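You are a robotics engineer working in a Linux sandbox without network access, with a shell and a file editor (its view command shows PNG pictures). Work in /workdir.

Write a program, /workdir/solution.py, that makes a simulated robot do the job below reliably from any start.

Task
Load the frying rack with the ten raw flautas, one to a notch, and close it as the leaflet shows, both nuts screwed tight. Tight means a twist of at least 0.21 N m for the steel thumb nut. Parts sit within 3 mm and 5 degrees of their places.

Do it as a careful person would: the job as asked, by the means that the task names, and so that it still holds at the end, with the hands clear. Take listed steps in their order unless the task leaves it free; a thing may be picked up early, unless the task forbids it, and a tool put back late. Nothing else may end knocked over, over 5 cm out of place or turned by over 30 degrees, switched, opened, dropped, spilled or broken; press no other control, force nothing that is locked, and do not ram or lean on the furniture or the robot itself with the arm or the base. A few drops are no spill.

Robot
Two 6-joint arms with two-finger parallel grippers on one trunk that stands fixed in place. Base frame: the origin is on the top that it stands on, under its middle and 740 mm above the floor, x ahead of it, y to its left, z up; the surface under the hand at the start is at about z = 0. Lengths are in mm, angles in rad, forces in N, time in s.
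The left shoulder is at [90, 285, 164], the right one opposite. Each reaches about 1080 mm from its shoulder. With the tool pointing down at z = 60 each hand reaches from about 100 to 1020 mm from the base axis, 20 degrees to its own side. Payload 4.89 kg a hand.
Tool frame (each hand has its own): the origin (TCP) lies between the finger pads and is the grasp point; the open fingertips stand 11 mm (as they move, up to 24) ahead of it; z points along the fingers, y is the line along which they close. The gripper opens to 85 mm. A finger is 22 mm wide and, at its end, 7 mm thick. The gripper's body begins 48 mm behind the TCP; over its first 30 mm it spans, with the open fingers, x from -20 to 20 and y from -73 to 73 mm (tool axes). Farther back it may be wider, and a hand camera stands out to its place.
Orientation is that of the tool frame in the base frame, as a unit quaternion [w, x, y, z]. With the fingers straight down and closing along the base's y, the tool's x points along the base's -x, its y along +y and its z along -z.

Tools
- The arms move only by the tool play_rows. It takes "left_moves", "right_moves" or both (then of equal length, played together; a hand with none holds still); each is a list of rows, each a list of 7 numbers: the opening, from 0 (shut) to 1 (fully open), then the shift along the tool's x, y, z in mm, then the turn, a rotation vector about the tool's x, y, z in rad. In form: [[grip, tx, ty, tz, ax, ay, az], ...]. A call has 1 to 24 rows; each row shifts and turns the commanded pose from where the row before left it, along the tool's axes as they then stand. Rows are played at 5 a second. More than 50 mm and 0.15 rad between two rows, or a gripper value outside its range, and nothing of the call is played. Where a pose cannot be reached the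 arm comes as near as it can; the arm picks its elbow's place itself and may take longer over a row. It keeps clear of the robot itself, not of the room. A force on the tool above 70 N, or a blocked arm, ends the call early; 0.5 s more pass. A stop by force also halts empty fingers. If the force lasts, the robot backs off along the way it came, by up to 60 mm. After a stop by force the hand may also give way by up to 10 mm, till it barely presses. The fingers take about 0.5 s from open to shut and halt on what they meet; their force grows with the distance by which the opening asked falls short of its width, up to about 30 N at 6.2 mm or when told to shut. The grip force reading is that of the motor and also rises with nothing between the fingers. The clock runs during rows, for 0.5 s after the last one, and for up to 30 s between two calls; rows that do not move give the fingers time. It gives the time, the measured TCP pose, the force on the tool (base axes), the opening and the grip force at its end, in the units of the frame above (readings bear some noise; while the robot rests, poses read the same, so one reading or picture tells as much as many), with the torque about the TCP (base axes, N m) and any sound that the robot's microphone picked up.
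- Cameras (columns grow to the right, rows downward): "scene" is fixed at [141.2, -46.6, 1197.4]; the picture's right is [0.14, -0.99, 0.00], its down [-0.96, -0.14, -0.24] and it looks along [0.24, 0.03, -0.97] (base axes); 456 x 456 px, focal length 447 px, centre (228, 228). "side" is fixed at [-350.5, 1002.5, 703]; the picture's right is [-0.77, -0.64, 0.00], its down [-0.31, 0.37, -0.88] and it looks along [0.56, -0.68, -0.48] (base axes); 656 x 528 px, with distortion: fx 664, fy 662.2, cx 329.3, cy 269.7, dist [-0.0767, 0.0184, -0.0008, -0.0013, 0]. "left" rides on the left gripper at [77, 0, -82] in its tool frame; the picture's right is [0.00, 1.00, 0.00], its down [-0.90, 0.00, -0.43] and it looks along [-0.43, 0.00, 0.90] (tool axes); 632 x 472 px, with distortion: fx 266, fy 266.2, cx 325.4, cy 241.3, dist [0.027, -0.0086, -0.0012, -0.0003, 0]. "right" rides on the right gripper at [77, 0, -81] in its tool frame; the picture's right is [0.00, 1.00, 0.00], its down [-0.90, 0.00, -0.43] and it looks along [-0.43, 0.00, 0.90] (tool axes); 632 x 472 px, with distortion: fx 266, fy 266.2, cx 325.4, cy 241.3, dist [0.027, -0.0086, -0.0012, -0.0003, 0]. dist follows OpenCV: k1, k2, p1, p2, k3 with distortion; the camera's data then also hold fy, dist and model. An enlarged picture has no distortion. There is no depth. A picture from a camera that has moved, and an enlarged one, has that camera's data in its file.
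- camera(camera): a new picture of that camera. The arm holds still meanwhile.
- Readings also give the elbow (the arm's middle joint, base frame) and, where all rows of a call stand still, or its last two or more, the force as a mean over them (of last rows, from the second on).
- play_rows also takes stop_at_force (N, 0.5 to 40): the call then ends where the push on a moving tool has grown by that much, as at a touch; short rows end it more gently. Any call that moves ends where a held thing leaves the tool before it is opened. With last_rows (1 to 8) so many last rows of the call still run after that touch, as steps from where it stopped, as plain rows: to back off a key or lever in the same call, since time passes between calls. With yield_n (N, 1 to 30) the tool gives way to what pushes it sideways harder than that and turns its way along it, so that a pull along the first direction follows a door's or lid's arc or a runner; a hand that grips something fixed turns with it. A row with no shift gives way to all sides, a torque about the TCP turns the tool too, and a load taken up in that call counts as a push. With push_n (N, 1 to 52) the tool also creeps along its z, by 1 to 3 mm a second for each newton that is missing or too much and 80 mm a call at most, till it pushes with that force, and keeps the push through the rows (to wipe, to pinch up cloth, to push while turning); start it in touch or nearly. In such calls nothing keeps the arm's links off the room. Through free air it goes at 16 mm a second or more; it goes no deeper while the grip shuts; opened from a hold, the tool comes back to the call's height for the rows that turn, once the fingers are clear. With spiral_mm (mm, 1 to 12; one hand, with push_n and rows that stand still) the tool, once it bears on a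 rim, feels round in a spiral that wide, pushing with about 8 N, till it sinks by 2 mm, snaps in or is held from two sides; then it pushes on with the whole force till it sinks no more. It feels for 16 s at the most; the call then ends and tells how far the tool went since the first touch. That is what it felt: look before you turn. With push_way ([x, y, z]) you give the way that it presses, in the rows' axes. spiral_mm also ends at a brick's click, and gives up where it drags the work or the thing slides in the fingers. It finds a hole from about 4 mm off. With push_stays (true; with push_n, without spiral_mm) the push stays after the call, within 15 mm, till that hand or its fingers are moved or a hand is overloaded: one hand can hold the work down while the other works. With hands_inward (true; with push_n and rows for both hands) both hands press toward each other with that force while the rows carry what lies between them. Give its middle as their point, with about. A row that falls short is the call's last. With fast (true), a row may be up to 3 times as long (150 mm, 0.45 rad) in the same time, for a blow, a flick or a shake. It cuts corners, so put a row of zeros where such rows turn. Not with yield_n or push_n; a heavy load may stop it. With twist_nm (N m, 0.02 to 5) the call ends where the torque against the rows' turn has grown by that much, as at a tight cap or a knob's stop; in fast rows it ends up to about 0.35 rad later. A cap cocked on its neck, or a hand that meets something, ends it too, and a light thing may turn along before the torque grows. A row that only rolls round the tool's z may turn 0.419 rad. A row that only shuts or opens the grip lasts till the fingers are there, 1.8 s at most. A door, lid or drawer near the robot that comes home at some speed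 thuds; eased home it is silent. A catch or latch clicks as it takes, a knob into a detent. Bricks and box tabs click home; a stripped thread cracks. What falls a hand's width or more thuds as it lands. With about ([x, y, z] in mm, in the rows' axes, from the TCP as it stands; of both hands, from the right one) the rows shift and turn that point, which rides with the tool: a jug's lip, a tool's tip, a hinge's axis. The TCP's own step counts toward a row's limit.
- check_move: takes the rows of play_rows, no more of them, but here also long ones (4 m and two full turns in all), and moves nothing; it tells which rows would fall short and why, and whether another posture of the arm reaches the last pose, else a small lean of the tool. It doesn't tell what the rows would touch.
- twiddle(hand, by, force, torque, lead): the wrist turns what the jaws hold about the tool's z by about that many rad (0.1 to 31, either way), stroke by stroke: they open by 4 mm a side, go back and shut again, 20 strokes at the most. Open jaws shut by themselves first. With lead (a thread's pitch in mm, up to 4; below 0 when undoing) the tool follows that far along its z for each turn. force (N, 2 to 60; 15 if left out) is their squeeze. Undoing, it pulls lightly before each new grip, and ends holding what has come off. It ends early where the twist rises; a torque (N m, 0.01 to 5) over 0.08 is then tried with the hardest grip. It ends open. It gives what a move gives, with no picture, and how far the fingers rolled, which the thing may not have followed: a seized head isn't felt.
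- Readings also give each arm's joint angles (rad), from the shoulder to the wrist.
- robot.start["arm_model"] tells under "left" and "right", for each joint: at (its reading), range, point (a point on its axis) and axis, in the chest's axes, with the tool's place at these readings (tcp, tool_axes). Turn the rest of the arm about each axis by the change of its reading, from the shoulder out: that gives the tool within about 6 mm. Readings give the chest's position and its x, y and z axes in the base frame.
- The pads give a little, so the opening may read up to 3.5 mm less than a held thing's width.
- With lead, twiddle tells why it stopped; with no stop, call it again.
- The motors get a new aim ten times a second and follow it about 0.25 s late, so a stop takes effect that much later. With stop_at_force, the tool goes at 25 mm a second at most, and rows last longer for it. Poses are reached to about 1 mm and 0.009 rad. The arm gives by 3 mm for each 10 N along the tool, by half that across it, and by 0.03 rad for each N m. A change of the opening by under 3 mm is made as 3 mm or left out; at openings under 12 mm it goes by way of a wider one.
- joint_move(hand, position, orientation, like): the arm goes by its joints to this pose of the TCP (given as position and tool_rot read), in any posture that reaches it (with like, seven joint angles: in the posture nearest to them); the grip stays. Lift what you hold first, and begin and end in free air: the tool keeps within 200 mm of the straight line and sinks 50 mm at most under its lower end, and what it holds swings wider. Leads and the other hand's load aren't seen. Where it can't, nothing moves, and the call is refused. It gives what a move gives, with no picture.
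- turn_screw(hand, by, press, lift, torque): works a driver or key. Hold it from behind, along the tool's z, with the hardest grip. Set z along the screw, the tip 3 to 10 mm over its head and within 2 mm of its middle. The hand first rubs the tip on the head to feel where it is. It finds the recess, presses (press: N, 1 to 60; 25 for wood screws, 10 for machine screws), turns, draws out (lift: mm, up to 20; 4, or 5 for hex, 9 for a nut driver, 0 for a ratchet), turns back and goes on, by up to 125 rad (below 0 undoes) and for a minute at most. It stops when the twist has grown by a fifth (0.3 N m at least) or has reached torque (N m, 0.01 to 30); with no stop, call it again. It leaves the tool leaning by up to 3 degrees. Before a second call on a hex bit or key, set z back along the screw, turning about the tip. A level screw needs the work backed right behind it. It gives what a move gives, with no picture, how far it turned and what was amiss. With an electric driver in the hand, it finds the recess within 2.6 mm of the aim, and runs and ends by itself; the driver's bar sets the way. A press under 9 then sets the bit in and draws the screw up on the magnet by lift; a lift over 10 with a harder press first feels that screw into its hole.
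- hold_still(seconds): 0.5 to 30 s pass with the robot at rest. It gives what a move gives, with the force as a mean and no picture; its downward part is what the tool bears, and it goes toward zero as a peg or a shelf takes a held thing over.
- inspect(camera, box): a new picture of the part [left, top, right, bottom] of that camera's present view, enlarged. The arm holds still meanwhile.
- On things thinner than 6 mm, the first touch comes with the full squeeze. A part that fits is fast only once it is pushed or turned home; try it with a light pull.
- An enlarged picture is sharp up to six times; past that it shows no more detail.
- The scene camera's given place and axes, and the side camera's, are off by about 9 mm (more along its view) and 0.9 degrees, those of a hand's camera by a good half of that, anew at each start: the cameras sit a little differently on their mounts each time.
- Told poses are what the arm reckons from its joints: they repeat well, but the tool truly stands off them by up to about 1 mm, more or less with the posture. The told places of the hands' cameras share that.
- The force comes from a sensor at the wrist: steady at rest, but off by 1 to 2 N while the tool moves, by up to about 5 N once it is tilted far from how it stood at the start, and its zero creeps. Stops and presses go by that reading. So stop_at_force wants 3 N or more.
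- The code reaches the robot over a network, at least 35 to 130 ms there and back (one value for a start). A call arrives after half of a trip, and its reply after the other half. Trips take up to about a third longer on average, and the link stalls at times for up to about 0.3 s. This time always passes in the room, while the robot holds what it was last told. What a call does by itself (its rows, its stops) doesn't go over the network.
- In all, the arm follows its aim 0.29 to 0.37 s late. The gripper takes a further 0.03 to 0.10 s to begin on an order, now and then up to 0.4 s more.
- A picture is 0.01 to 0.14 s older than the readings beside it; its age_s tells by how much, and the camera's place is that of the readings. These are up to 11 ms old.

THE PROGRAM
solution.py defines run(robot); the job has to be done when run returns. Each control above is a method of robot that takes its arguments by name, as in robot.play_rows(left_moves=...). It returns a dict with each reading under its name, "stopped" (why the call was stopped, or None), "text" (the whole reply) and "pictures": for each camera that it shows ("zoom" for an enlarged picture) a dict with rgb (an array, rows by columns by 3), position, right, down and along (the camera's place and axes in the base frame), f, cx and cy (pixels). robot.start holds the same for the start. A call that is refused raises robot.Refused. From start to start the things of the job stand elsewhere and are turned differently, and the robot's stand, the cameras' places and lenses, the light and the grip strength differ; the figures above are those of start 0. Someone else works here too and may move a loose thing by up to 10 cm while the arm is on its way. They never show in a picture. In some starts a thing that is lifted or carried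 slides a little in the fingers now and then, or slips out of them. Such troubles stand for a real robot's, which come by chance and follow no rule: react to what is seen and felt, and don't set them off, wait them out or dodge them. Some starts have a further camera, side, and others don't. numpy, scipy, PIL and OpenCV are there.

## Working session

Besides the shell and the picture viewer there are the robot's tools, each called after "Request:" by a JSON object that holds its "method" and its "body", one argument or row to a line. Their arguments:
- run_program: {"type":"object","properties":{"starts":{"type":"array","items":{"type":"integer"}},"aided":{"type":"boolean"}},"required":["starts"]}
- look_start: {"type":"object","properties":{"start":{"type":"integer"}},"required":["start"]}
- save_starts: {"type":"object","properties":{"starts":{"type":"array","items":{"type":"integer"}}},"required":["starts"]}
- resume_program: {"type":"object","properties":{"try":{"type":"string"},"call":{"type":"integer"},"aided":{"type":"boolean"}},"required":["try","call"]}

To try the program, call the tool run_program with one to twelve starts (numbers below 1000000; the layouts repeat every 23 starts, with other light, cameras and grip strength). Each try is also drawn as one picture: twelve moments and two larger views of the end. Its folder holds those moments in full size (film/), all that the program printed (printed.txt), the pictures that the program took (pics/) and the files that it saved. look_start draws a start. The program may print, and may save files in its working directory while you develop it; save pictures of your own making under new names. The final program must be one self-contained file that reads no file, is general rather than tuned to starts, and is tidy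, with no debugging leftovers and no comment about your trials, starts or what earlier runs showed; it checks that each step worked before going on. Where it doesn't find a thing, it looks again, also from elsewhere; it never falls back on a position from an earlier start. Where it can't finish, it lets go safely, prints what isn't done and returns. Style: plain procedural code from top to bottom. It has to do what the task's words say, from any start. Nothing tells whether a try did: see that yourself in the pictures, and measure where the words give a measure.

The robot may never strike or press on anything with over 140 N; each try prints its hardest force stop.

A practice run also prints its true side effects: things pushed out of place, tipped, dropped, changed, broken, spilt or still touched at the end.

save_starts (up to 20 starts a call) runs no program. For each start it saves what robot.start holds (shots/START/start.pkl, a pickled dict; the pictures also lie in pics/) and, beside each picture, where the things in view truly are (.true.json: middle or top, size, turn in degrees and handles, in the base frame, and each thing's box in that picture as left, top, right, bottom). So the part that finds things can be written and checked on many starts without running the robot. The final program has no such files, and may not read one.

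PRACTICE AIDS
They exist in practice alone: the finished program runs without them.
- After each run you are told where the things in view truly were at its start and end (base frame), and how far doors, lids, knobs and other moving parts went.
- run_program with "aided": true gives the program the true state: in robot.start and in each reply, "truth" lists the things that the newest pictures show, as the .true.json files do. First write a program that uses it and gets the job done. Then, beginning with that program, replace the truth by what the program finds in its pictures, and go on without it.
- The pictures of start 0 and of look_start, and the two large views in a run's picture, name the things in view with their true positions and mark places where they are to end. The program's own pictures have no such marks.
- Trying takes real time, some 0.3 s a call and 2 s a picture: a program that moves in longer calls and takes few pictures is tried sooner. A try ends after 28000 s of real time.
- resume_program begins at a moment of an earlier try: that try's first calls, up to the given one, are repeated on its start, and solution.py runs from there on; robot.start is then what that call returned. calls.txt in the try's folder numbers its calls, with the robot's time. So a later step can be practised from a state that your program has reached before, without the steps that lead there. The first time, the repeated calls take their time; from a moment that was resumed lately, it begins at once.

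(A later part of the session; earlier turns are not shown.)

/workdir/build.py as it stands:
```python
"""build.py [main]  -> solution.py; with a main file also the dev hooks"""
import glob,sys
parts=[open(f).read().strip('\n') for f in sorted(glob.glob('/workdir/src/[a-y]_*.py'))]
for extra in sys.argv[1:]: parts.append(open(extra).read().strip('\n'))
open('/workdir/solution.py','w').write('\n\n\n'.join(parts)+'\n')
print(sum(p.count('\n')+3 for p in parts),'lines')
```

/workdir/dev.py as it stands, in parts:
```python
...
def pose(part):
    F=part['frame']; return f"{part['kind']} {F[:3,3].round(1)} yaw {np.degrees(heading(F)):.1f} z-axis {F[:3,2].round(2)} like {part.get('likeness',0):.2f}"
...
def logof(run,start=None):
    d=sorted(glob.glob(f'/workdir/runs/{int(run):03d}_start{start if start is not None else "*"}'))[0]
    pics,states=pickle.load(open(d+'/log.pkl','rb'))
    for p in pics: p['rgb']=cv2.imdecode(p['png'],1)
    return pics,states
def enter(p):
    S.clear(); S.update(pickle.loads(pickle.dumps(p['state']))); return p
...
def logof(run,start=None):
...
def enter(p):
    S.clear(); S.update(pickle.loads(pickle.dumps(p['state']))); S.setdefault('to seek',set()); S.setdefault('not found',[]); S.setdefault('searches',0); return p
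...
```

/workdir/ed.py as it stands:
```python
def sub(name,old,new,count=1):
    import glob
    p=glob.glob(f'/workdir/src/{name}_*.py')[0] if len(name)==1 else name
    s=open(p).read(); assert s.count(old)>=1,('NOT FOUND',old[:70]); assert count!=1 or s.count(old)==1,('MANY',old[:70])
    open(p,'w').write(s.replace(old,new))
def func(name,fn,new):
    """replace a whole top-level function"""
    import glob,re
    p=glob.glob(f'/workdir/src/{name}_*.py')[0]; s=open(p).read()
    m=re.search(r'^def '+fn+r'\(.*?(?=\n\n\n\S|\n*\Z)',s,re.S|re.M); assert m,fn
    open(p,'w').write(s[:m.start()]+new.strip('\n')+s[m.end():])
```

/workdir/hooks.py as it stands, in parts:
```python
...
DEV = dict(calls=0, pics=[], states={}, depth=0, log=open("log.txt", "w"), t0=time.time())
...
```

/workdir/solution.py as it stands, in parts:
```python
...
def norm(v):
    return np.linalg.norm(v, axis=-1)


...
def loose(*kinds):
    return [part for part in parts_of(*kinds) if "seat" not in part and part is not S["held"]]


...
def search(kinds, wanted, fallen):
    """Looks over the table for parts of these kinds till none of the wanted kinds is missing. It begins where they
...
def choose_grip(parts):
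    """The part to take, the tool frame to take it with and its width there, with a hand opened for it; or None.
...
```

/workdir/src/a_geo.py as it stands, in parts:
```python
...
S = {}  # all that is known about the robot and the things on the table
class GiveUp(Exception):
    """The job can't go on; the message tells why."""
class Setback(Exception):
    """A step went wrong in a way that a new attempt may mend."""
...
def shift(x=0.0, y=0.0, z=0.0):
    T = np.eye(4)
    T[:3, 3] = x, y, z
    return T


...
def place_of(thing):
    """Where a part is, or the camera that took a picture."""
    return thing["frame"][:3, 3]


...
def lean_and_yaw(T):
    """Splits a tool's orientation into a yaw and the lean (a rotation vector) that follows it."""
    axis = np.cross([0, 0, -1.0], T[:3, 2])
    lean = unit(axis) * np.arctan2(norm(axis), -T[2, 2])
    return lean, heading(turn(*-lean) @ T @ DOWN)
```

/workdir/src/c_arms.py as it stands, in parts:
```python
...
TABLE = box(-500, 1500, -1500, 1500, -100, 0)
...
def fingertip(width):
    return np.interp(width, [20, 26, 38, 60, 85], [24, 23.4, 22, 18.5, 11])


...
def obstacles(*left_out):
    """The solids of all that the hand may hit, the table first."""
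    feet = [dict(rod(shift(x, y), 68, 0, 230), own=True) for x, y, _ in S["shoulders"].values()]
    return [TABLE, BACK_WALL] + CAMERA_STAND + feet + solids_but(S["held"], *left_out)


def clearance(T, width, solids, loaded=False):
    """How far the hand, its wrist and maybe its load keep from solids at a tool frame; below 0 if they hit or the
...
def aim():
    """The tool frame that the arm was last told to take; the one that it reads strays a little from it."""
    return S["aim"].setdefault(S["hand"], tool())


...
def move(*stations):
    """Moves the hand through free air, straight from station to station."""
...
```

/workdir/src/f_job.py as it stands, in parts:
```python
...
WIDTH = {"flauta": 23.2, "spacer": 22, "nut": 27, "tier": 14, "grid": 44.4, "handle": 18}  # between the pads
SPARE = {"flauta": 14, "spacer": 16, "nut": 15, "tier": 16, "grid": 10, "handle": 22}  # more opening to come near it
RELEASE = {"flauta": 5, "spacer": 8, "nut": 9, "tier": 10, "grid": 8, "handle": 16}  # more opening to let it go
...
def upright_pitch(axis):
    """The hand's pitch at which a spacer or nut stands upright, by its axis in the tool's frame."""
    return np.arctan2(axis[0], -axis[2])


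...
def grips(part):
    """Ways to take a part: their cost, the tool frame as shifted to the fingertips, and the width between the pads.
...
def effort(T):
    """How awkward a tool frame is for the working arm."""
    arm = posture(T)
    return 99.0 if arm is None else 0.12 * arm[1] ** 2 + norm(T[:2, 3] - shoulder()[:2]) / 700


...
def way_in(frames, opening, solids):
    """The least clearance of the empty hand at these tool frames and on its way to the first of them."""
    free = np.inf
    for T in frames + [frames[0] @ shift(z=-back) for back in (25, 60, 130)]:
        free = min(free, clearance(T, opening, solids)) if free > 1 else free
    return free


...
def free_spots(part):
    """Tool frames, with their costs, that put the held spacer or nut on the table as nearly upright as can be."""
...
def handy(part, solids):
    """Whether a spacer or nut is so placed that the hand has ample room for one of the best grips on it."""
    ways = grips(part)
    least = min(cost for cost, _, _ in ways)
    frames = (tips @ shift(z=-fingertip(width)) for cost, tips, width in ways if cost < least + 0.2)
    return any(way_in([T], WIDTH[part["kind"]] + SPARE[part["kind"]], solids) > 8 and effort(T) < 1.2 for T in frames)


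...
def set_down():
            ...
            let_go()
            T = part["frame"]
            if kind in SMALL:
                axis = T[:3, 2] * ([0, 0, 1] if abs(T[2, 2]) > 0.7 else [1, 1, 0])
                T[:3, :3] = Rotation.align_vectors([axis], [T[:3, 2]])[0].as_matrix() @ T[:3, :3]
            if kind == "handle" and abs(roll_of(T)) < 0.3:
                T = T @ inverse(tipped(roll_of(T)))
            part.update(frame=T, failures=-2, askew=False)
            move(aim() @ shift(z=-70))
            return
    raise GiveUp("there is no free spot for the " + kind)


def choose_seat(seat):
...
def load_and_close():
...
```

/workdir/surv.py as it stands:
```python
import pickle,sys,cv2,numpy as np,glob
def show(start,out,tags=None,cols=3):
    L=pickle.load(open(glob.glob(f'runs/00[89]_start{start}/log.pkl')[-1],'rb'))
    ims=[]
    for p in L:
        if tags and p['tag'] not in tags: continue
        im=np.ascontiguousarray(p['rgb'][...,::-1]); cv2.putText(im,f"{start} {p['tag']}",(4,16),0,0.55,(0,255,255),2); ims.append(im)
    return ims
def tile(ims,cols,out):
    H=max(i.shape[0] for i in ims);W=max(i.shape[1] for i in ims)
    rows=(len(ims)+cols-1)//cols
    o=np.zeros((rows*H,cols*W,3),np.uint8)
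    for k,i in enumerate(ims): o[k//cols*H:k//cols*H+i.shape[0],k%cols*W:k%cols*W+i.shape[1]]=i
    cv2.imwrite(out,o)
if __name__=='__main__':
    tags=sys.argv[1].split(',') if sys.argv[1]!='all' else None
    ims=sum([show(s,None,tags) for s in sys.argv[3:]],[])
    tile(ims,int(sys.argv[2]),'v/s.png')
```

```bash
cd /workdir; awk -F'[][ ]' '$2>=490 && $2<=660' runs/044_start231/log.txt | grep -v "travel\|set_opening" | cut -c1-190 | head -70; cat runs/044_start231/printed.txt | tail -5; diff <(sed -n '/^def set_down/,/^def choose_seat/p' src_old11/f_job.py 2>/dev/null) <(sed -n '/^def set_down/,/^def choose_seat/p' src/f_job.py); ls -d src_old*
```

```text
[490 t=766 w=1188]      feel -> False at [205.8 -18.9 133.9] F[ 0.4  0.2 -0.7] M[-0.02  0.07  0.01] w21.3 g24.8 err[-0.18  0.47  0.25]
[491 t=767 w=1191]      feel -> False at [206.3 -18.8 129.4] F[ 0.2  0.2 -0.6] M[-0.03  0.03  0.03] w20.4 g25.2 err[0.32 0.57 0.25]
[492 t=768 w=1193]      feel -> False at [206.1 -18.9 125.7] F[ 0.4  0.3 -0.3] M[-0.05  0.05  0.03] w20.4 g24.6 err[0.12 0.47 0.05]
[493 t=772 w=1200]      feel -> False at [206.1 -19.   97.4] F[ 0.2  0.4 -0.5] M[-0.05  0.04  0.03] w20.4 g25.0 err[0.12 0.37 0.75]
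[494 t=774 w=1204]      feel -> True at [206.3 -18.8  92.3] F[0.2 0.3 0.7] M[-0.05  0.04  0.01] w20.4 g24.7 err[0.32 0.57 2.65]
[494 t=774 w=1204]    slide_down -> height -0.3
[496 t=777 w=1208]  ==== FILL spacer [122.    0.   66.5]
[497 t=777 w=1209]  follow_rack -> pic101 base[327.1  -7.2   0.1] yaw5. L0.88
[497 t=777 w=1209]  sits -> True spacer L0.87 [-0.02  0.07 -0.33]
[497 t=777 w=1209]  ==== FILL spacer [122.    0.   66.5]
[501 t=780 w=1212]  choose_grip -> right [spacer[ 194.6 -345.5    9.9] yaw-2.3 z[ 1.   -0.04  0.  ] L0.83, T[ 206.7 -345.9   27.5] yaw-0.04 lean[0.03 0.7 ], 22]
[504 t=783 w=1216]  refit -> True [pic102] spacer[ 194.3 -345.4    9.7] yaw-2.2 z[ 1.   -0.04  0.  ] L0.91
[505 t=788 w=1220]  feel -> False at [ 235.8 -346.4   62.6] F[-1.8 -0.1  2.2] M[-0.03 -0.48  0.03] w37.5 g0.0 err[0.46 0.58 0.89]
[506 t=788 w=1221]  refit -> True [pic102, pic103] spacer[ 194.3 -345.4    9.7] yaw-2.2 z[ 1.   -0.04  0.  ] L0.89
[508 t=793 w=1225]  feel -> False at [ 206.2 -346.    27.9] F[-2.   0.2  2.4] M[-0.06 -0.54  0.02] w37.5 g0.0 err[-0.22 -0.15  0.53]
[510 t=796 w=1230]  set_down
[511 t=796 w=1230]    look_in_hand -> True pic104 [-2.5   0.04 21.68] rot[-765.   -0. -645.] kept 0.91 slid 0.92 [-2.45  0.05 21.55]
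[515 t=804 w=1246]    feel -> False at [ 206.5 -346.    33.7] F[-1.7  0.3  1.6] M[-0.07 -0.51  0.05] w20.4 g25.0 err[ 0.08 -0.15  0.33]
[516 t=806 w=1250]    feel -> True at [ 206.4 -345.9   27.8] F[-2.   0.3  2.4] M[-0.07 -0.49  0.06] w20.4 g24.4 err[-0.02 -0.05  4.43]
[518 t=809 w=1253]  ==== FILL spacer [122.    0.   66.5]
[522 t=810 w=1255]  choose_grip -> right [spacer[ 194.3 -345.5    9.6] yaw-91.8 z[ 1.   -0.03 -0.  ] L0.89, T[ 206.4 -345.9   27.5] yaw-0.03 lean[0.02 0.7 ], 22]
[525 t=813 w=1258]  refit -> True [pic105] spacer[ 194.3 -345.2    9.6] yaw-92.3 z[ 1.   -0.04 -0.  ] L0.91
[526 t=817 w=1262]  feel -> False at [ 235.6 -347.1   62.5] F[-1.7  0.   1.9] M[-0.02 -0.44  0.02] w37.5 g0.0 err[ 0.26 -0.24  0.67]
[527 t=817 w=1263]  refit -> True [pic105, pic106] spacer[ 194.2 -345.4    9.5] yaw-92.2 z[ 1.   -0.04 -0.  ] L0.89
[529 t=822 w=1267]  feel -> False at [ 206.9 -345.9   27.8] F[-1.9  0.3  2.5] M[-0.05 -0.53  0.05] w37.5 g0.0 err[ 0.57 -0.08  0.45]
[531 t=825 w=1271]  set_down
[532 t=825 w=1272]    look_in_hand -> True pic107 [-2.15  0.04 22.05] rot[-765.   -0. -644.] kept 0.88 slid 0.90 [-2.07  0.03 21.91]
[536 t=833 w=1289]    feel -> False at [ 206.6 -345.6   33.2] F[-2.  -0.4  1.4] M[ 0.01 -0.5  -0.02] w20.4 g24.8 err[ 0.27  0.22 -0.15]
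[537 t=836 w=1292]    feel -> True at [ 206.5 -345.8   27.8] F[-2.  -0.3  2.1] M[-0.01 -0.51  0.  ] w20.4 g24.7 err[0.17 0.02 4.45]
[539 t=838 w=1295]  ==== FILL spacer [122.    0.   66.5]
[543 t=840 w=1297]  choose_grip -> right [spacer[ 193.9 -345.2    9.6] yaw88.1 z[ 1.   -0.03  0.  ] L0.89, T[ 206.  -345.6   27.5] yaw-0.03 lean[0.02 0.7 ], 22]
[546 t=842 w=1299]  refit -> True [pic108] spacer[ 194.1 -345.2    9.6] yaw88.0 z[ 1.   -0.03  0.  ] L0.91
[547 t=847 w=1303]  feel -> False at [ 235.4 -345.9   62.5] F[-1.7  0.1  1.9] M[-0.05 -0.44  0.01] w38.1 g0.1 err[0.24 0.74 0.59]
[548 t=847 w=1304]  refit -> True [pic108, pic109] spacer[ 193.7 -345.2    8.6] yaw88.1 z[ 1.   -0.03  0.  ] L0.76
[550 t=852 w=1308]  feel -> False at [ 205.6 -345.4   26.2] F[-1.5  0.1  2. ] M[-0.05 -0.45  0.03] w37.5 g0.1 err[-0.18  0.21 -0.31]
[552 t=854 w=1313]  set_down
[553 t=854 w=1313]    look_in_hand -> True pic110 [-2.24  0.02 20.88] rot[-767.   -0. -642.] kept 0.76 slid 0.82 [-1.7   0.04 20.07]
[557 t=862 w=1329]    feel -> False at [ 205.3 -345.7   31.7] F[-2.   0.6  0.7] M[-0.1  -0.45  0.09] w20.4 g25.0 err[-0.48 -0.09 -0.81]
[558 t=865 w=1332]    feel -> True at [ 205.5 -345.5   26.4] F[-2.2  0.3  2. ] M[-0.06 -0.47  0.05] w20.4 g24.3 err[-0.28  0.11  3.89]
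[560 t=867 w=1335]  ==== FILL spacer [122.    0.   66.5]
[564 t=869 w=1337]  choose_grip -> right [spacer[ 193.8 -345.1    8.9] yaw88.0 z[ 1.   -0.03 -0.  ] L0.76, T[ 205.9 -345.5   27.5] yaw-0.03 lean[0.02 0.7 ], 22]
[567 t=871 w=1340]  refit -> True [pic111] spacer[ 193.7 -345.1    9.3] yaw88.1 z[ 1.   -0.03 -0.  ] L0.94
[568 t=876 w=1343]  feel -> False at [ 235.  -346.6   61.6] F[-1.6  0.3  1.7] M[-0.06 -0.43  0.05] w37.5 g0.1 err[ 0.25 -0.1  -0.76]
[569 t=876 w=1344]  refit -> True [pic111, pic112] spacer[ 193.9 -345.1   10. ] yaw88.1 z[ 1.   -0.03 -0.  ] L0.86
[571 t=880 w=1348]  feel -> False at [ 206.3 -345.1   28.4] F[-2.   0.6  1.5] M[-0.1  -0.46  0.06] w37.5 g0.0 err[ 0.26  0.45 -0.17]
[573 t=883 w=1353]  set_down
[574 t=883 w=1354]    look_in_hand -> True pic113 [-2.42  0.03 22.13] rot[-764.   -0. -646.] kept 0.88 slid 0.88 [-2.49  0.03 22.13]
[578 t=892 w=1370]    feel -> False at [ 206.6 -345.5   34.8] F[-2.   0.4  1.3] M[-0.09 -0.51  0.06] w20.4 g24.5 err[0.56 0.05 0.23]
[579 t=894 w=1374]    feel -> True at [ 206.6 -345.4   28.1] F[-1.8  0.3  2.5] M[-0.07 -0.51  0.05] w20.4 g24.7 err[0.56 0.15 3.53]
[581 t=897 w=1376]  ==== FILL spacer [122.    0.   66.5]
[585 t=898 w=1378]  choose_grip -> right [spacer[ 194.2 -344.9    9.6] yaw88.1 z[ 1.   -0.03 -0.  ] L0.86, T[ 206.3 -345.3   27.5] yaw-0.03 lean[0.02 0.7 ], 22]
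[588 t=900 w=1381]  refit -> True [pic114] spacer[ 194.1 -345.     9.5] yaw87.9 z[ 1.   -0.04 -0.  ] L0.93
[589 t=905 w=1384]  feel -> False at [ 236.3 -346.2   61.8] F[-2.   0.3  1.8] M[-0.08 -0.49  0.04] w37.5 g0.0 err[1.11 0.29 0.06]
[590 t=905 w=1385]  refit -> True [pic114, pic115] spacer[ 194.2 -345.     9.7] yaw87.9 z[ 1.   -0.04 -0.  ] L0.85
[592 t=910 w=1389]  feel -> False at [ 206.8 -344.4   27.3] F[-1.4  0.2  1.7] M[-0.05 -0.41  0.04] w37.5 g0.1 err[ 0.47  1.   -0.23]
[594 t=913 w=1394]  set_down
[595 t=913 w=1394]    look_in_hand -> True pic116 [-1.51  0.03 21.54] rot[-764.   -0. -645.] kept 0.83 slid 0.84 [-1.5   0.05 21.5 ]
[599 t=921 w=1409]    feel -> False at [ 206.7 -345.1   32.7] F[-2.3  0.4  1.3] M[-0.07 -0.54  0.04] w20.4 g24.8 err[ 0.37  0.3  -0.83]
[600 t=923 w=1413]    feel -> True at [ 206.8 -345.3   27.2] F[-1.8  0.5  2.1] M[-0.09 -0.5   0.07] w20.4 g24.8 err[0.47 0.1  3.67]
[602 t=925 w=1415]  ==== FILL spacer [122.    0.   66.5]
[606 t=927 w=1417]  choose_grip -> right [spacer[ 194.  -344.8    9.8] yaw-92.2 z[ 1.   -0.04 -0.  ] L0.85, T[ 206.1 -345.3   27.5] yaw-0.04 lean[0.03 0.7 ], 22]
[609 t=929 w=1420]  refit -> True [pic117] spacer[ 194.2 -344.4    9.8] yaw-92.4 z[ 1.   -0.04 -0.  ] L0.88
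[610 t=934 w=1424]  feel -> False at [ 235.2 -346.4   62.4] F[-1.7  0.4  1.6] M[-0.07 -0.43  0.03] w38.1 g0.1 err[-0.08 -0.29  0.48]
[611 t=934 w=1425]  refit -> True [pic117, pic118] spacer[ 194.1 -344.5    9.5] yaw-92.3 z[ 1.   -0.04 -0.  ] L0.85
[613 t=939 w=1429]  feel -> False at [ 206.3 -344.4   28.3] F[-1.7  0.5  1.7] M[-0.09 -0.42  0.06] w38.1 g0.1 err[0.1  0.55 1.08]
[615 t=942 w=1433]  set_down
[616 t=942 w=1434]    look_in_hand -> True pic119 [-2.58 -0.   22.21] rot[-765.   -0. -644.] kept 0.86 slid 0.85 [-2.38  0.06 21.98]
[620 t=950 w=1450]    feel -> False at [ 206.6 -345.2   33.1] F[-1.9  0.3  1. ] M[-0.07 -0.46  0.04] w20.4 g25.1 err[ 0.4  -0.25 -0.12]
[621 t=952 w=1453]    feel -> True at [ 206.6 -345.2   28.4] F[-2.   0.5  2. ] M[-0.11 -0.52  0.06] w20.4 g24.6 err[ 0.4  -0.25  5.18]
[623 t=954 w=1455]  ==== FILL spacer [122.    0.   66.5]
Trying again: the spacer left the fingers
Trying again: the spacer left the fingers
The rack is loaded and closed, and both nuts are tight.
src_old1
src_old10
src_old11
src_old12
src_old13
src_old2
src_old3
src_old4
src_old5
src_old6
src_old7
src_old8
src_old9
```

```bash
cd /workdir; cat > sd2.py <<'E'
exec(open('dev.py').read())
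for run,start,n in ((44,231,104),(38,208,None),(38,215,None),(61,266,3)):
    pics,states=logof(run,start)
    if n is None:
        c={208:491,215:776}[start]; n=next(i for i in range(len(pics)) if pics[i]['call']>=c)
    p=enter(pics[n]); part=S['held']; kind=part['kind']
    print(run,start,pose(part),'upright pitch %.2f'%upright_pitch(part['in hand'][:3,2]))
    things=obstacles()[1:]; t=time.time()
    opts=[o for o in sorted(free_spots(part),key=lambda o:o[0]) if o[0]<50]
    good=[];ok=[]
    for c,T in opts:
        width=part['width']+RELEASE[kind]
        free=min(5*clearance(T,width,[TABLE]),clearance(T,width,things,True)-12)
        if free>1:
            q=dict(part,frame=T@part['in hand'])
            if handy(q,things): good.append((c,T))
            else:
                ways=sorted(grips(q),key=lambda w:w[0]); 
                best=next(((cost,way_in([F],WIDTH[kind]+SPARE[kind],things),effort(F)) for cost,F in ((cost,tips@shift(z=-fingertip(w))) for cost,tips,w in ways[:40]) if way_in([F],WIDTH[kind]+SPARE[kind],things)>1),None)
                ok.append((round(c,2),place_of(q).round(),best and np.round([best[0]-ways[0][0],*best[1:]],2)))
    print('  options',len(opts),'room',len(ok)+len(good),'handy',len(good),'%.0fs'%(time.time()-t))
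    for c,T in good[:5]: print('    good %.2f'%c,brief if 0 else T[:3,3].round(),lean_and_yaw(T))
    for o in ok[:12]: print('    ',o)
E
python3 sd2.py
```

```text
44 231 spacer [ 258.3 -346.9   85.7] yaw -101.6 z-axis [ 1.   -0.04 -0.  ] like 0.89 upright pitch -0.87
  options 215 room 2 handy 2 2s
    good 3.19 [ 209. -135.   31.] (array([ 0.  , -0.73,  0.  ]), np.float64(0.0))
    good 3.38 [ 184. -135.   31.] (array([ 0.  , -0.73,  0.  ]), np.float64(0.0))
38 208 spacer [ 258.6 -348.1   85.1] yaw -116.8 z-axis [ 1.   -0.04 -0.  ] like 0.83 upright pitch -0.87
  options 215 room 2 handy 2 3s
    good 3.20 [ 209. -135.   31.] (array([ 0.  , -0.73,  0.  ]), np.float64(0.0))
    good 3.39 [ 184. -135.   31.] (array([ 0.  , -0.73,  0.  ]), np.float64(0.0))
38 215 nut [ 256.1 -114.4   74.4] yaw -58.5 z-axis [ 0.71 -0.71  0.  ] like 0.84 upright pitch -0.67
  options 313 room 73 handy 63 7s
    good 3.12 [262. -85.  28.] (array([ 0.  , -0.67,  0.  ]), np.float64(0.0))
    good 3.17 [237. -85.  28.] (array([ 0.  , -0.67,  0.  ]), np.float64(0.0))
    good 3.24 [212. -85.  28.] (array([ 0.  , -0.67,  0.  ]), np.float64(0.0))
    good 3.25 [191. -44.  28.] (array([ 0.47, -0.47,  0.  ]), np.float64(0.7853981633974484))
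    good 3.31 [237. -60.  28.] (array([ 0.  , -0.67,  0.  ]), np.float64(0.0))
     (np.float64(4.09), array([ 200., -510.,   14.]), array([ 2.6 , 30.  ,  0.36]))
     (np.float64(4.19), array([ 225., -510.,   14.]), array([ 2.6 , 30.  ,  0.37]))
     (np.float64(4.22), array([ 275., -510.,   14.]), array([ 2.6 , 30.  ,  0.41]))
     (np.float64(4.22), array([ 250., -510.,   14.]), array([ 2.6 , 30.  ,  0.38]))
     (np.float64(4.26), array([ 275., -510.,   14.]), array([ 2.6 , 30.  ,  0.41]))
     (np.float64(4.33), array([ 200., -510.,   14.]), array([ 2.6 , 30.  ,  0.36]))
     (np.float64(4.41), array([ 275., -510.,   14.]), array([ 2.6 , 30.  ,  0.41]))
     (np.float64(5.12), array([ 200., -485.,   14.]), array([ 2.6 , 12.79,  0.33]))
     (np.float64(5.19), array([225., -10.,  14.]), array([0.  , 6.43, 0.63]))
     (np.float64(5.36), array([ 275., -485.,   14.]), array([ 2.6 , 10.96,  0.38]))
61 266 nut [ 234.2 -539.2  103.6] yaw 1.7 z-axis [ 0.32  0.01 -0.95] like 0.88 upright pitch 2.50
  options 293 room 37 handy 0 10s
     (np.float64(2.58), array([ 300., -185.,   14.]), array([ 1.43, 10.41,  1.4 ]))
     (np.float64(2.6), array([ 325., -185.,   14.]), array([ 1.43, 30.  ,  0.69]))
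     (np.float64(2.65), array([ 275., -185.,   14.]), array([1.43, 7.51, 1.36]))
     (np.float64(2.68), array([ 350., -185.,   14.]), array([ 1.43, 30.  ,  0.72]))
     (np.float64(2.73), array([ 350., -160.,   14.]), array([1.43, 5.35, 1.02]))
     (np.float64(2.79), array([ 200., -185.,   14.]), array([ 1.43, 12.19,  0.79]))
     (np.float64(2.79), array([ 325., -160.,   14.]), array([1.43, 1.41, 0.99]))
     (np.float64(2.81), array([ 375., -185.,   14.]), array([ 1.43, 30.  ,  0.76]))
     (np.float64(2.83), array([ 350., -160.,   14.]), array([ 1.43, 28.28,  0.73]))
     (np.float64(2.86), array([ 375., -160.,   14.]), array([ 1.43, 29.23,  0.76]))
     (np.float64(2.87), array([ 400., -160.,   14.]), array([ 1.43, 30.  ,  0.79]))
     (np.float64(2.88), array([ 325., -160.,   14.]), array([ 1.43, 23.74,  0.69]))
```

```bash
cd /workdir; python3 - <<'E'
from ed import *
sub('f','''            move(aim() @ shift(z=-70))
            return
    raise GiveUp("there is no free spot''','''            move(aim() @ shift(z=-70))
            if goal is old:
                raise Setback("no other spot suited the %s as it was held" % kind)
            return
    raise GiveUp("there is no free spot''')
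E
cat > /tmp/go231.py <<'E'
def go():
    global steps_left
    inner, n = steps_left, len(steps_left())
    steps_left = lambda: inner() if len(inner()) >= n else []
    DEV["limit"] = DEV["calls"] + 220
    load_and_close()
    print("step done")
E
python3 resm.py /tmp/go231.py 44:231:497
```

```text
1979 lines
44:231:497 ([206.1, -19.1, 192.9], 'right', 497) set() 13 [('handle', array([ 493., -345.,    6.])), ('grid', array([ 420., -345.,   18.]))]
```

Request:
{"method": "resume_program", "body": {
  "try": "044_start231",
  "call": 497
}}

```text
start 231: the program ran to its end; ended at 856 s after 48 calls; force stops 0; side effects: none; picture: runs/062_start231/film.png
truly, at the start (base frame, mm): rack base middle [327.0, -8.0, 59.0], turned -174.0 degrees; raw flauta middle [295.0, 391.0, 20.0], turned -91.0 degrees; raw flauta middle [294.0, 344.0, 20.0], turned -91.0 degrees; raw flauta middle [293.0, 297.0, 20.0], turned -91.0 degrees; raw flauta middle [292.0, 251.0, 20.0], turned -91.0 degrees; raw flauta middle [292.0, 204.0, 20.0], turned -91.0 degrees; dark spacer middle [223.0, -166.0, 10.0], turned -174.0 degrees; dark spacer middle [350.0, -132.0, 15.0], turned -37.0 degrees; raw flauta middle [445.0, 389.0, 20.0], turned -91.0 degrees; raw flauta middle [444.0, 342.0, 20.0], turned -91.0 degrees; raw flauta middle [443.0, 295.0, 20.0], turned -91.0 degrees; raw flauta middle [442.0, 248.0, 20.0], turned -91.0 degrees; raw flauta middle [442.0, 201.0, 20.0], turned -91.0 degrees; dark spacer middle [176.0, -302.0, 15.0], turned 50.0 degrees; dark spacer middle [195.0, -345.0, 10.0], turned 88.0 degrees; notched tier middle [315.0, -345.0, 31.0], turned -90.0 degrees
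truly, at the end (base frame, mm): rack base middle [327.0, -8.0, 59.0], turned -174.0 degrees; raw flauta middle [247.0, -17.0, 26.0], turned -174.0 degrees; raw flauta middle [328.0, -7.0, 26.0], turned -174.0 degrees; raw flauta middle [287.0, -11.0, 64.0], turned -174.0 degrees; raw flauta middle [327.0, -6.0, 64.0], turned -174.0 degrees; raw flauta middle [247.0, -15.0, 64.0], turned -175.0 degrees; dark spacer middle [206.0, -20.0, 67.0], turned 118.0 degrees; dark spacer middle [206.0, -19.0, 29.0], turned -19.0 degrees; raw flauta middle [286.0, -12.0, 26.0], turned -174.0 degrees; raw flauta middle [407.0, 1.0, 26.0], turned -174.0 degrees; raw flauta middle [366.0, -3.0, 26.0], turned -174.0 degrees; raw flauta middle [408.0, 1.0, 64.0], turned -175.0 degrees; raw flauta middle [368.0, -3.0, 64.0], turned -174.0 degrees; dark spacer middle [448.0, 4.0, 29.0], turned 45.0 degrees; dark spacer middle [448.0, 4.0, 67.0], turned 13.0 degrees; notched tier middle [327.0, -7.0, 55.0], turned 6.0 degrees
step done
```

```bash
cd /workdir; d=$(ls -d runs/06*_start231 | tail -1); echo $d; grep -v "travel\|set_opening\|END\|feel\|refit" $d/log.txt | cut -c1-200 | head -60; python3 build.py
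```

```text
runs/062_start231
[497 t=777 w=801]  ==== FILL spacer [122.    0.   66.5]
[501 t=779 w=803]  choose_grip -> right [spacer[ 194.6 -345.5    9.9] yaw-2.3 z[ 1.   -0.04  0.  ] L0.83, T[ 206.7 -345.9   27.5] yaw-0.04 lean[0.03 0.7 ], 22]
[510 t=795 w=819]  set_down
[511 t=795 w=820]    look_in_hand -> True pic2 [-2.33  0.06 21.15] rot[-766.   -0. -643.] kept 0.89 slid 0.90 [-2.28  0.05 21.15]
[518 t=810 w=840]  ==== FILL spacer [122.    0.   66.5]
[520 t=811 w=842]  choose_grip -> right [spacer[ 199.4 -135.3   16. ] yaw-0.1 z[ 0. -0.  1.] L0.91, T[ 199.4 -135.3   42.8] yaw0.79 lean[ 0. -0.], 22]
[530 t=827 w=860]  choose_seat -> [F[122.    0.   66.5], 0]
[530 t=827 w=860]  put_in F[122.    0.   66.5] 0
[533 t=832 w=867]    follow_rack -> pic5 base[326.9  -7.8   0.2] yaw5. L0.77
[533 t=832 w=867]    look_in_hand -> True pic5 [-0.83  0.03 27.61] rot[   -1.    -0. -1000.] kept 0.85 slid 0.87 [-0.53  0.03 27.19]
[535 t=836 w=873]    follow_rack -> pic6 base[326.7  -7.4   0.1] yaw5. L0.89
[535 t=836 w=873]    look_in_hand -> True pic6 [-0.69  0.03 27.39] rot[   -1.    -1. -1000.] kept 0.85 slid 0.87 [-0.18  0.02 26.69]
[543 t=853 w=905]    slide_down -> height -0.7
1865 lines
```

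```bash
cd /workdir; sed -i 's/= 52/= 320/' /tmp/go266b.py; python3 build.py hooks.py /tmp/go266b.py
```

```text
1984 lines
```

Request:
{"method": "resume_program", "body": {
  "try": "058_start266",
  "call": 1111
}}

```text
start 266: the program ran to its end; ended at 2628 s after 283 calls; force stops 0; side effects: none; picture: runs/063_start266/film.png
truly, at the start (base frame, mm): rack base middle [322.0, -37.0, 59.0], turned -173.0 degrees; raw flauta middle [288.0, 325.0, 20.0], turned -92.0 degrees; raw flauta middle [286.0, 278.0, 20.0], turned -92.0 degrees; raw flauta middle [285.0, 231.0, 20.0], turned -92.0 degrees; raw flauta middle [283.0, 184.0, 20.0], turned -92.0 degrees; raw flauta middle [282.0, 137.0, 20.0], turned -92.0 degrees; dark spacer middle [195.0, -323.0, 15.0], turned -151.0 degrees; dark spacer middle [220.0, -175.0, 15.0], turned 152.0 degrees; raw flauta middle [438.0, 320.0, 20.0], turned -92.0 degrees; raw flauta middle [436.0, 273.0, 20.0], turned -92.0 degrees; raw flauta middle [435.0, 226.0, 20.0], turned -92.0 degrees; raw flauta middle [433.0, 179.0, 20.0], turned -92.0 degrees; raw flauta middle [432.0, 132.0, 20.0], turned -92.0 degrees; dark spacer middle [238.0, -361.0, 23.0], turned -90.0 degrees; dark spacer middle [184.0, -408.0, 15.0], turned -24.0 degrees; notched tier middle [315.0, -395.0, 31.0], turned -90.0 degrees
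truly, at the end (base frame, mm): rack base middle [321.0, -37.0, 59.0], turned -173.0 degrees; raw flauta middle [281.0, -43.0, 26.0], turned -173.0 degrees; raw flauta middle [363.0, -32.0, 26.0], turned -175.0 degrees; raw flauta middle [321.0, -37.0, 26.0], turned -173.0 degrees; raw flauta middle [401.0, -27.0, 64.0], turned -173.0 degrees; raw flauta middle [361.0, -32.0, 64.0], turned -174.0 degrees; raw flauta middle [402.0, -28.0, 26.0], turned -173.0 degrees; raw flauta middle [241.0, -46.0, 64.0], turned -173.0 degrees; raw flauta middle [282.0, -42.0, 64.0], turned -173.0 degrees; raw flauta middle [322.0, -36.0, 64.0], turned -173.0 degrees; raw flauta middle [241.0, -48.0, 26.0], turned -173.0 degrees; dark spacer middle [442.0, -23.0, 67.0], turned 13.0 degrees; notched tier middle [321.0, -38.0, 55.0], turned 7.0 degrees; cover grid middle [321.0, -38.0, 86.0], turned 7.0 degrees; rack handle middle [322.0, -37.0, 132.0], turned 7.0 degrees; steel thumb nut middle [200.0, -52.0, 105.0], turned 90.0 degrees
Trying again: the nut is the other way up
Trying again: no other spot suited the nut as it was held
Trying again: the nut isn't where it was
Trying again: the nut left the fingers
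done
```

```bash
cd /workdir; d=$(ls -d runs/06*_start266 | tail -1); echo $d; grep -v "travel\|set_opening\|END\|feel\|refit\|candidates\|look_at" $d/log.txt | cut -c1-170 | head -70; python3 build.py; diff clean_v1.py solution.py; awk 'length>120' solution.py
```

```text
runs/063_start266
[0 t=2044 w=0]  tray [tray[ 362.6 -395.1    0. ] yaw0.0 z[0. 0. 1.] L0.00]
[0 t=2044 w=0]  ==== FILL nut [122.    0.  108.5]
[2 t=2046 w=2]  choose_grip -> right [nut[ 204.1 -539.7   11.9] yaw0.0 z[-0.35  0.    0.94] L0.00, T[ 209.5 -539.7   29.4] yaw-0.00 lean[0.  0.3], 27]
[5 t=2048 w=4]  back_off
[7 t=2050 w=6]  ==== FILL nut [122.    0.  108.5]
[8 t=2050 w=7]  choose_grip -> right [nut[ 203.7 -540.2    8.4] yaw0.8 z[ 0.33  0.01 -0.94] L0.84, T[ 209.1 -540.    27.7] yaw-3.10 lean[-0.01  0.3 ], 27]
[17 t=2068 w=23]  set_down
[18 t=2068 w=24]    look_in_hand -> True pic3 [ 0.31 -0.1  20.75] rot[590.   0. 807.] kept 0.89 slid 0.88 [ 0.91 -0.07 20.06]
[25 t=2081 w=43]  set_down raised Setback no other spot suited the nut as it was held
[25 t=2081 w=43]  back_off
[27 t=2083 w=44]  ==== FILL nut [122.    0.  108.5]
[29 t=2084 w=46]  choose_grip -> right [nut[ 203.6 -540.5    8.1] yaw2.4 z[ 0. -0. -1.] L0.89, T[ 213.5 -530.6   26.4] yaw0.79 lean[-0.71  0.71], 27]
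[35 t=2097 w=57]  forget nut[ 199.8 -539.6   12.7] yaw2.4 z[ 0. -0. -1.] L0.35
[35 t=2097 w=57]  back_off
[37 t=2099 w=59]  ==== FILL nut [122.    0.  108.5]
[45 t=2109 w=75]  note nut[ 204.4 -540.8    6.3] yaw0.3 z[ 0.34  0.01 -0.94] L0.78 -> True ['nut[ 204.3 -540.7   12.4] yaw0.3 z[-0.36  0.01  0.93] L0.61', 'nut[ 204.3 -54
[46 t=2109 w=77]  choose_grip -> right [nut[ 204.3 -540.6   12.5] yaw0.4 z[ 0.35  0.   -0.94] L0.72, T[ 213.1 -540.5   30.3] yaw0.01 lean[-0.01  0.5 ], 27]
[55 t=2129 w=93]  set_down
[56 t=2129 w=93]    look_in_hand -> True pic10 [-0.52 -0.02 21.52] rot[-750.    0.  662.] kept 0.72 slid 0.75 [ 0.32 -0.02 20.48]
[63 t=2145 w=116]  ==== FILL nut [122.    0.  108.5]
[65 t=2147 w=118]  choose_grip -> right [nut[ 198.6 -209.6   11.5] yaw45.1 z[ 0.71 -0.71  0.  ] L0.77, T[ 198.6 -209.6   29.7] yaw-0.78 lean[-0. -0.], 27]
[74 t=2162 w=133]  set_down
[75 t=2162 w=133]    look_in_hand -> True pic13 [ 0.28 -0.18 18.38] rot[-1000.     0.     2.] kept 0.85 slid 0.90 [ 0.88 -0.17 17.45]
[82 t=2175 w=151]  ==== FILL nut [122.    0.  108.5]
[84 t=2176 w=152]  choose_grip -> right [nut[ 325.4 -184.4   10.8] yaw45.0 z[ 0.71 -0.71  0.  ] L0.80, T[ 325.4 -184.4   29.1] yaw-0.79 lean[-0. -0.], 27]
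[93 t=2190 w=166]  set_down
[94 t=2190 w=167]    look_in_hand -> True pic16 [-0.67 -0.12 17.85] rot[-1000.     0.     4.] kept 0.84 slid 0.90 [ 0.09 -0.1  16.71]
[101 t=2203 w=184]  ==== FILL nut [122.    0.  108.5]
[103 t=2204 w=185]  choose_grip -> right [nut[ 275.2 -184.6    9.9] yaw45.0 z[ 0.71 -0.71  0.  ] L0.76, T[ 275.2 -184.6   28.1] yaw-0.79 lean[-0. -0.], 27]
[112 t=2218 w=200]  set_down
[113 t=2218 w=200]    look_in_hand -> True pic19 [ 0.34 -0.15 18.69] rot[-1000.     0.     2.] kept 0.86 slid 0.89 [ 0.79 -0.14 18.01]
[120 t=2230 w=215]  ==== FILL nut [122.    0.  108.5]
[122 t=2232 w=216]  choose_grip -> right [nut[ 325.9 -184.2   10.9] yaw45.3 z[ 0.71 -0.7  -0.  ] L0.80, T[ 325.9 -184.2   29.2] yaw-0.78 lean[-0. -0.], 27]
[131 t=2246 w=231]  set_down
[132 t=2246 w=232]    look_in_hand -> True pic22 [ 0.34 -0.17 18.36] rot[-1000.     0.     3.] kept 0.87 slid 0.89 [ 0.9  -0.15 17.49]
[139 t=2258 w=254]  ==== FILL nut [122.    0.  108.5]
[141 t=2260 w=255]  choose_grip -> right [nut[ 275.6 -184.6    9.9] yaw-134.7 z[ 0.71 -0.7  -0.  ] L0.79, T[ 275.6 -184.6   28.2] yaw-0.78 lean[-0. -0.], 27]
[150 t=2274 w=273]  set_down
[151 t=2274 w=274]    look_in_hand -> True pic25 [ 0.18 -0.14 18.77] rot[-1000.     0.     5.] kept 0.87 slid 0.92 [ 0.88 -0.12 17.66]
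[158 t=2286 w=291]  ==== FILL nut [122.    0.  108.5]
[160 t=2287 w=292]  choose_grip -> right [nut[ 325.4 -184.9   10.4] yaw44.7 z[ 0.7  -0.71  0.  ] L0.74, T[ 325.4 -184.9   28.7] yaw-0.79 lean[-0. -0.], 27]
[169 t=2302 w=309]  set_down
[170 t=2302 w=310]    look_in_hand -> True pic28 [ 0.44 -0.1  17.28] rot[-1000.     0.     2.] kept 0.89 slid 0.91 [ 1.   -0.08 16.4 ]
[177 t=2315 w=333]  ==== FILL nut [122.    0.  108.5]
[179 t=2316 w=334]  choose_grip -> right [nut[ 275.8 -184.6   10.8] yaw-134.9 z[ 0.71 -0.71  0.  ] L0.78, T[ 275.8 -184.6   29.1] yaw-0.78 lean[-0. -0.], 27]
[188 t=2330 w=350]  set_down
[189 t=2330 w=351]    look_in_hand -> True pic31 [ 0.46 -0.16 17.84] rot[-1000.     0.     6.] kept 0.81 slid 0.89 [ 1.41 -0.13 16.35]
[192 t=2333 w=358]      STOP stopped in row 5 (right hand): the held thing left the tool; the commanded pose is now the measured one [ 324.8 -184.6  169.5] [-2.1 -0.7  0.
[192 t=2333 w=358]      SOUND heard thud
[192 t=2333 w=358]  set_down raised Setback the nut left the fingers
[192 t=2333 w=358]  back_off
[192 t=2333 w=358]    forget nut[ 324.4 -184.4  151.7] yaw156.6 z[ 0.71 -0.7  -0.01] L0.72
[194 t=2335 w=360]  ==== FILL nut [122.    0.  108.5]
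[202 t=2344 w=382]  note nut[ 315.7 -135.     5.3] yaw0.0 z[ 0. -0. -1.] L0.86 -> True ['nut[ 316.  -135.2    7.8] yaw0.3 z[ 0.05 -0.01 -1.  ] L0.66', 'nut[ 315.8 -135.  
[204 t=2350 w=388]  choose_grip -> right [nut[ 315.4 -135.1    7.7] yaw0.2 z[ 0. -0. -1.] L0.75, T[ 325.3 -145.    26. ] yaw-0.79 lean[0.71 0.71], 27]
[213 t=2366 w=405]  set_down
[214 t=2366 w=406]    look_in_hand -> True pic36 [-6.43 -0.19 22.34] rot[-841.    0.  541.] kept 0.83 slid 0.85 [-5.93 -0.17 21.79]
[222 t=2387 w=443]  ==== FILL nut [122.    0.  108.5]
[224 t=2388 w=444]  choose_grip -> right [nut[ 200.1 -210.8   11.8] yaw-134.9 z[ 0.71 -0.71  0.  ] L0.76, T[ 210.2 -221.    25.3] yaw-0.78 lean[0.64 0.64], 27]
[233 t=2405 w=462]  set_down
[234 t=2405 w=463]    look_in_hand -> True pic39 [-1.48 -0.11 19.45] rot[-618.    0. -786.] kept 0.84 slid 0.88 [-0.87 -0.1  18.65]
[243 t=2422 w=488]  ==== FILL nut [122.    0.  108.5]
[245 t=2423 w=490]  choose_grip -> right [nut[ 425.7 -185.1   12.3] yaw0.0 z[0. 0. 1.] L0.77, T[ 425.7 -185.1   32.6] yaw1.31 lean[ 0. -0.], 27]
[255 t=2439 w=508]  choose_seat -> [F[122.    0.  108.5], 0]
[255 t=2439 w=508]  put_in F[122.    0.  108.5] 0
[258 t=2443 w=516]    follow_rack -> pic42 base[320.6 -37.8   0.1] yaw6. L0.70
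[258 t=2443 w=516]    look_in_hand -> True pic42 [ 0.69 -0.12 20.87] rot[    5.    -0. -1000.] kept 0.74 slid 0.76 [ 1.33 -0.09 19.95]
[260 t=2447 w=524]    follow_rack -> pic43 base[320.4 -38.2  -0.1] yaw6. L0.87
[260 t=2447 w=525]    look_in_hand -> True pic43 [ 0.66 -0.14 20.67] rot[   11.    -0. -1000.] kept 0.83 slid 0.84 [ 0.81 -0.13 20.42]
[265 t=2457 w=542]    slide_down -> height 6.6
1865 lines
1373a1374,1382
> def turned_over(nut, pictures, slack):
>     """Whether the pictures suit a nut better with its collar on the other side of its head; it is then noted so."""
>     other = fitted(dict(nut, frame=nut["frame"] @ turn(x=np.pi)), pictures, slack, solids_but(nut))
>     if other["likeness"] <= nut["likeness"]:
>         return False
>     nut.update(other)
>     return True
> 
> 
1390a1400,1401
>         if kind == "nut" and turned_over(part, pictures, slack):
>             raise Setback("the nut is the other way up")
1517a1529,1530
>             if goal is old:
>                 raise Setback("no other spot suited the %s as it was held" % kind)
```

```bash
cd /workdir; tail -3 solution.py; cat > loops.py <<'E'
import glob,re
from collections import Counter
C=Counter()
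for f in sorted(glob.glob('runs/0[3-6]*_start*/log.txt')):
    if int(f[5:8])<36: continue
    step=None;n=0;sb=0
    for l in open(f).read().splitlines()+['==== FILL end']:
        m=re.search(r'==== FILL (.*)',l)
        if m and m.group(1)!=step:
            C[n]+=1
            if n>=3: print(f[5:-8],step,'set_downs',n,'setbacks',sb)
            step=m.group(1);n=0;sb=0
        if re.search(r'\] +set_down$',l): n+=1
        if re.search(r'\] +back_off$',l): sb+=1
print(sorted(C.items()))
E
python3 loops.py; cat > cg.py <<'E'
exec(open('dev.py').read())
pics,states=logof(63,266)
hands_for=lambda parts: iter(['right'])
reachable=lambda *a: True
set_opening=lambda w: None
for c in (63,82,101,120):
    for sb in (0,2,3,4,5):
        enter(dict(state=states[c])); real=S['setbacks']; S['setbacks']=sb
        r=choose_grip(loose('nut')); print(c,'real setbacks',real,'assumed',sb,'lean',norm(lean_and_yaw(r[1])[0]).round(2))
E
python3 cg.py
```

```text
    except GiveUp as why:
        print("Stopped, as %s. Not yet in place: %s." % (why, ", ".join(kind for kind, _ in steps_left())))
    stand_clear()
038_start208 spacer [122.    0.   66.5] set_downs 9 setbacks 0
038_start215 nut [122.    0.  108.5] set_downs 3 setbacks 1
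039_start211 handle [ 0.   0.  89.5] set_downs 3 setbacks 3
042_start220 nut [-122.     0.   108.5] set_downs 3 setbacks 0
042_start220 nut [122.    0.  108.5] set_downs 3 setbacks 1
044_start231 spacer [122.    0.   66.5] set_downs 7 setbacks 1
044_start232 nut [122.    0.  108.5] set_downs 3 setbacks 2
044_start235 nut [122.    0.  108.5] set_downs 3 setbacks 2
047_start243 nut [-122.     0.   108.5] set_downs 3 setbacks 0
047_start243 nut [122.    0.  108.5] set_downs 3 setbacks 1
047_start244 nut [122.    0.  108.5] set_downs 3 setbacks 1
063_start266 nut [122.    0.  108.5] set_downs 11 setbacks 5
[(0, 1010), (1, 99), (2, 17), (3, 9), (7, 1), (9, 1), (11, 1)]
63 real setbacks 3 assumed 0 lean 0.9
63 real setbacks 3 assumed 2 lean 1.0
63 real setbacks 3 assumed 3 lean 0.0
63 real setbacks 3 assumed 4 lean 0.9
63 real setbacks 3 assumed 5 lean 0.5
82 real setbacks 3 assumed 0 lean 0.9
82 real setbacks 3 assumed 2 lean 0.66
82 real setbacks 3 assumed 3 lean 0.0
82 real setbacks 3 assumed 4 lean 0.9
82 real setbacks 3 assumed 5 lean 0.5
101 real setbacks 3 assumed 0 lean 0.9
101 real setbacks 3 assumed 2 lean 1.0
101 real setbacks 3 assumed 3 lean 0.0
101 real setbacks 3 assumed 4 lean 0.9
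101 real setbacks 3 assumed 5 lean 0.5
120 real setbacks 3 assumed 0 lean 0.9
120 real setbacks 3 assumed 2 lean 0.66
120 real setbacks 3 assumed 3 lean 0.0
120 real setbacks 3 assumed 4 lean 0.9
120 real setbacks 3 assumed 5 lean 0.5
```

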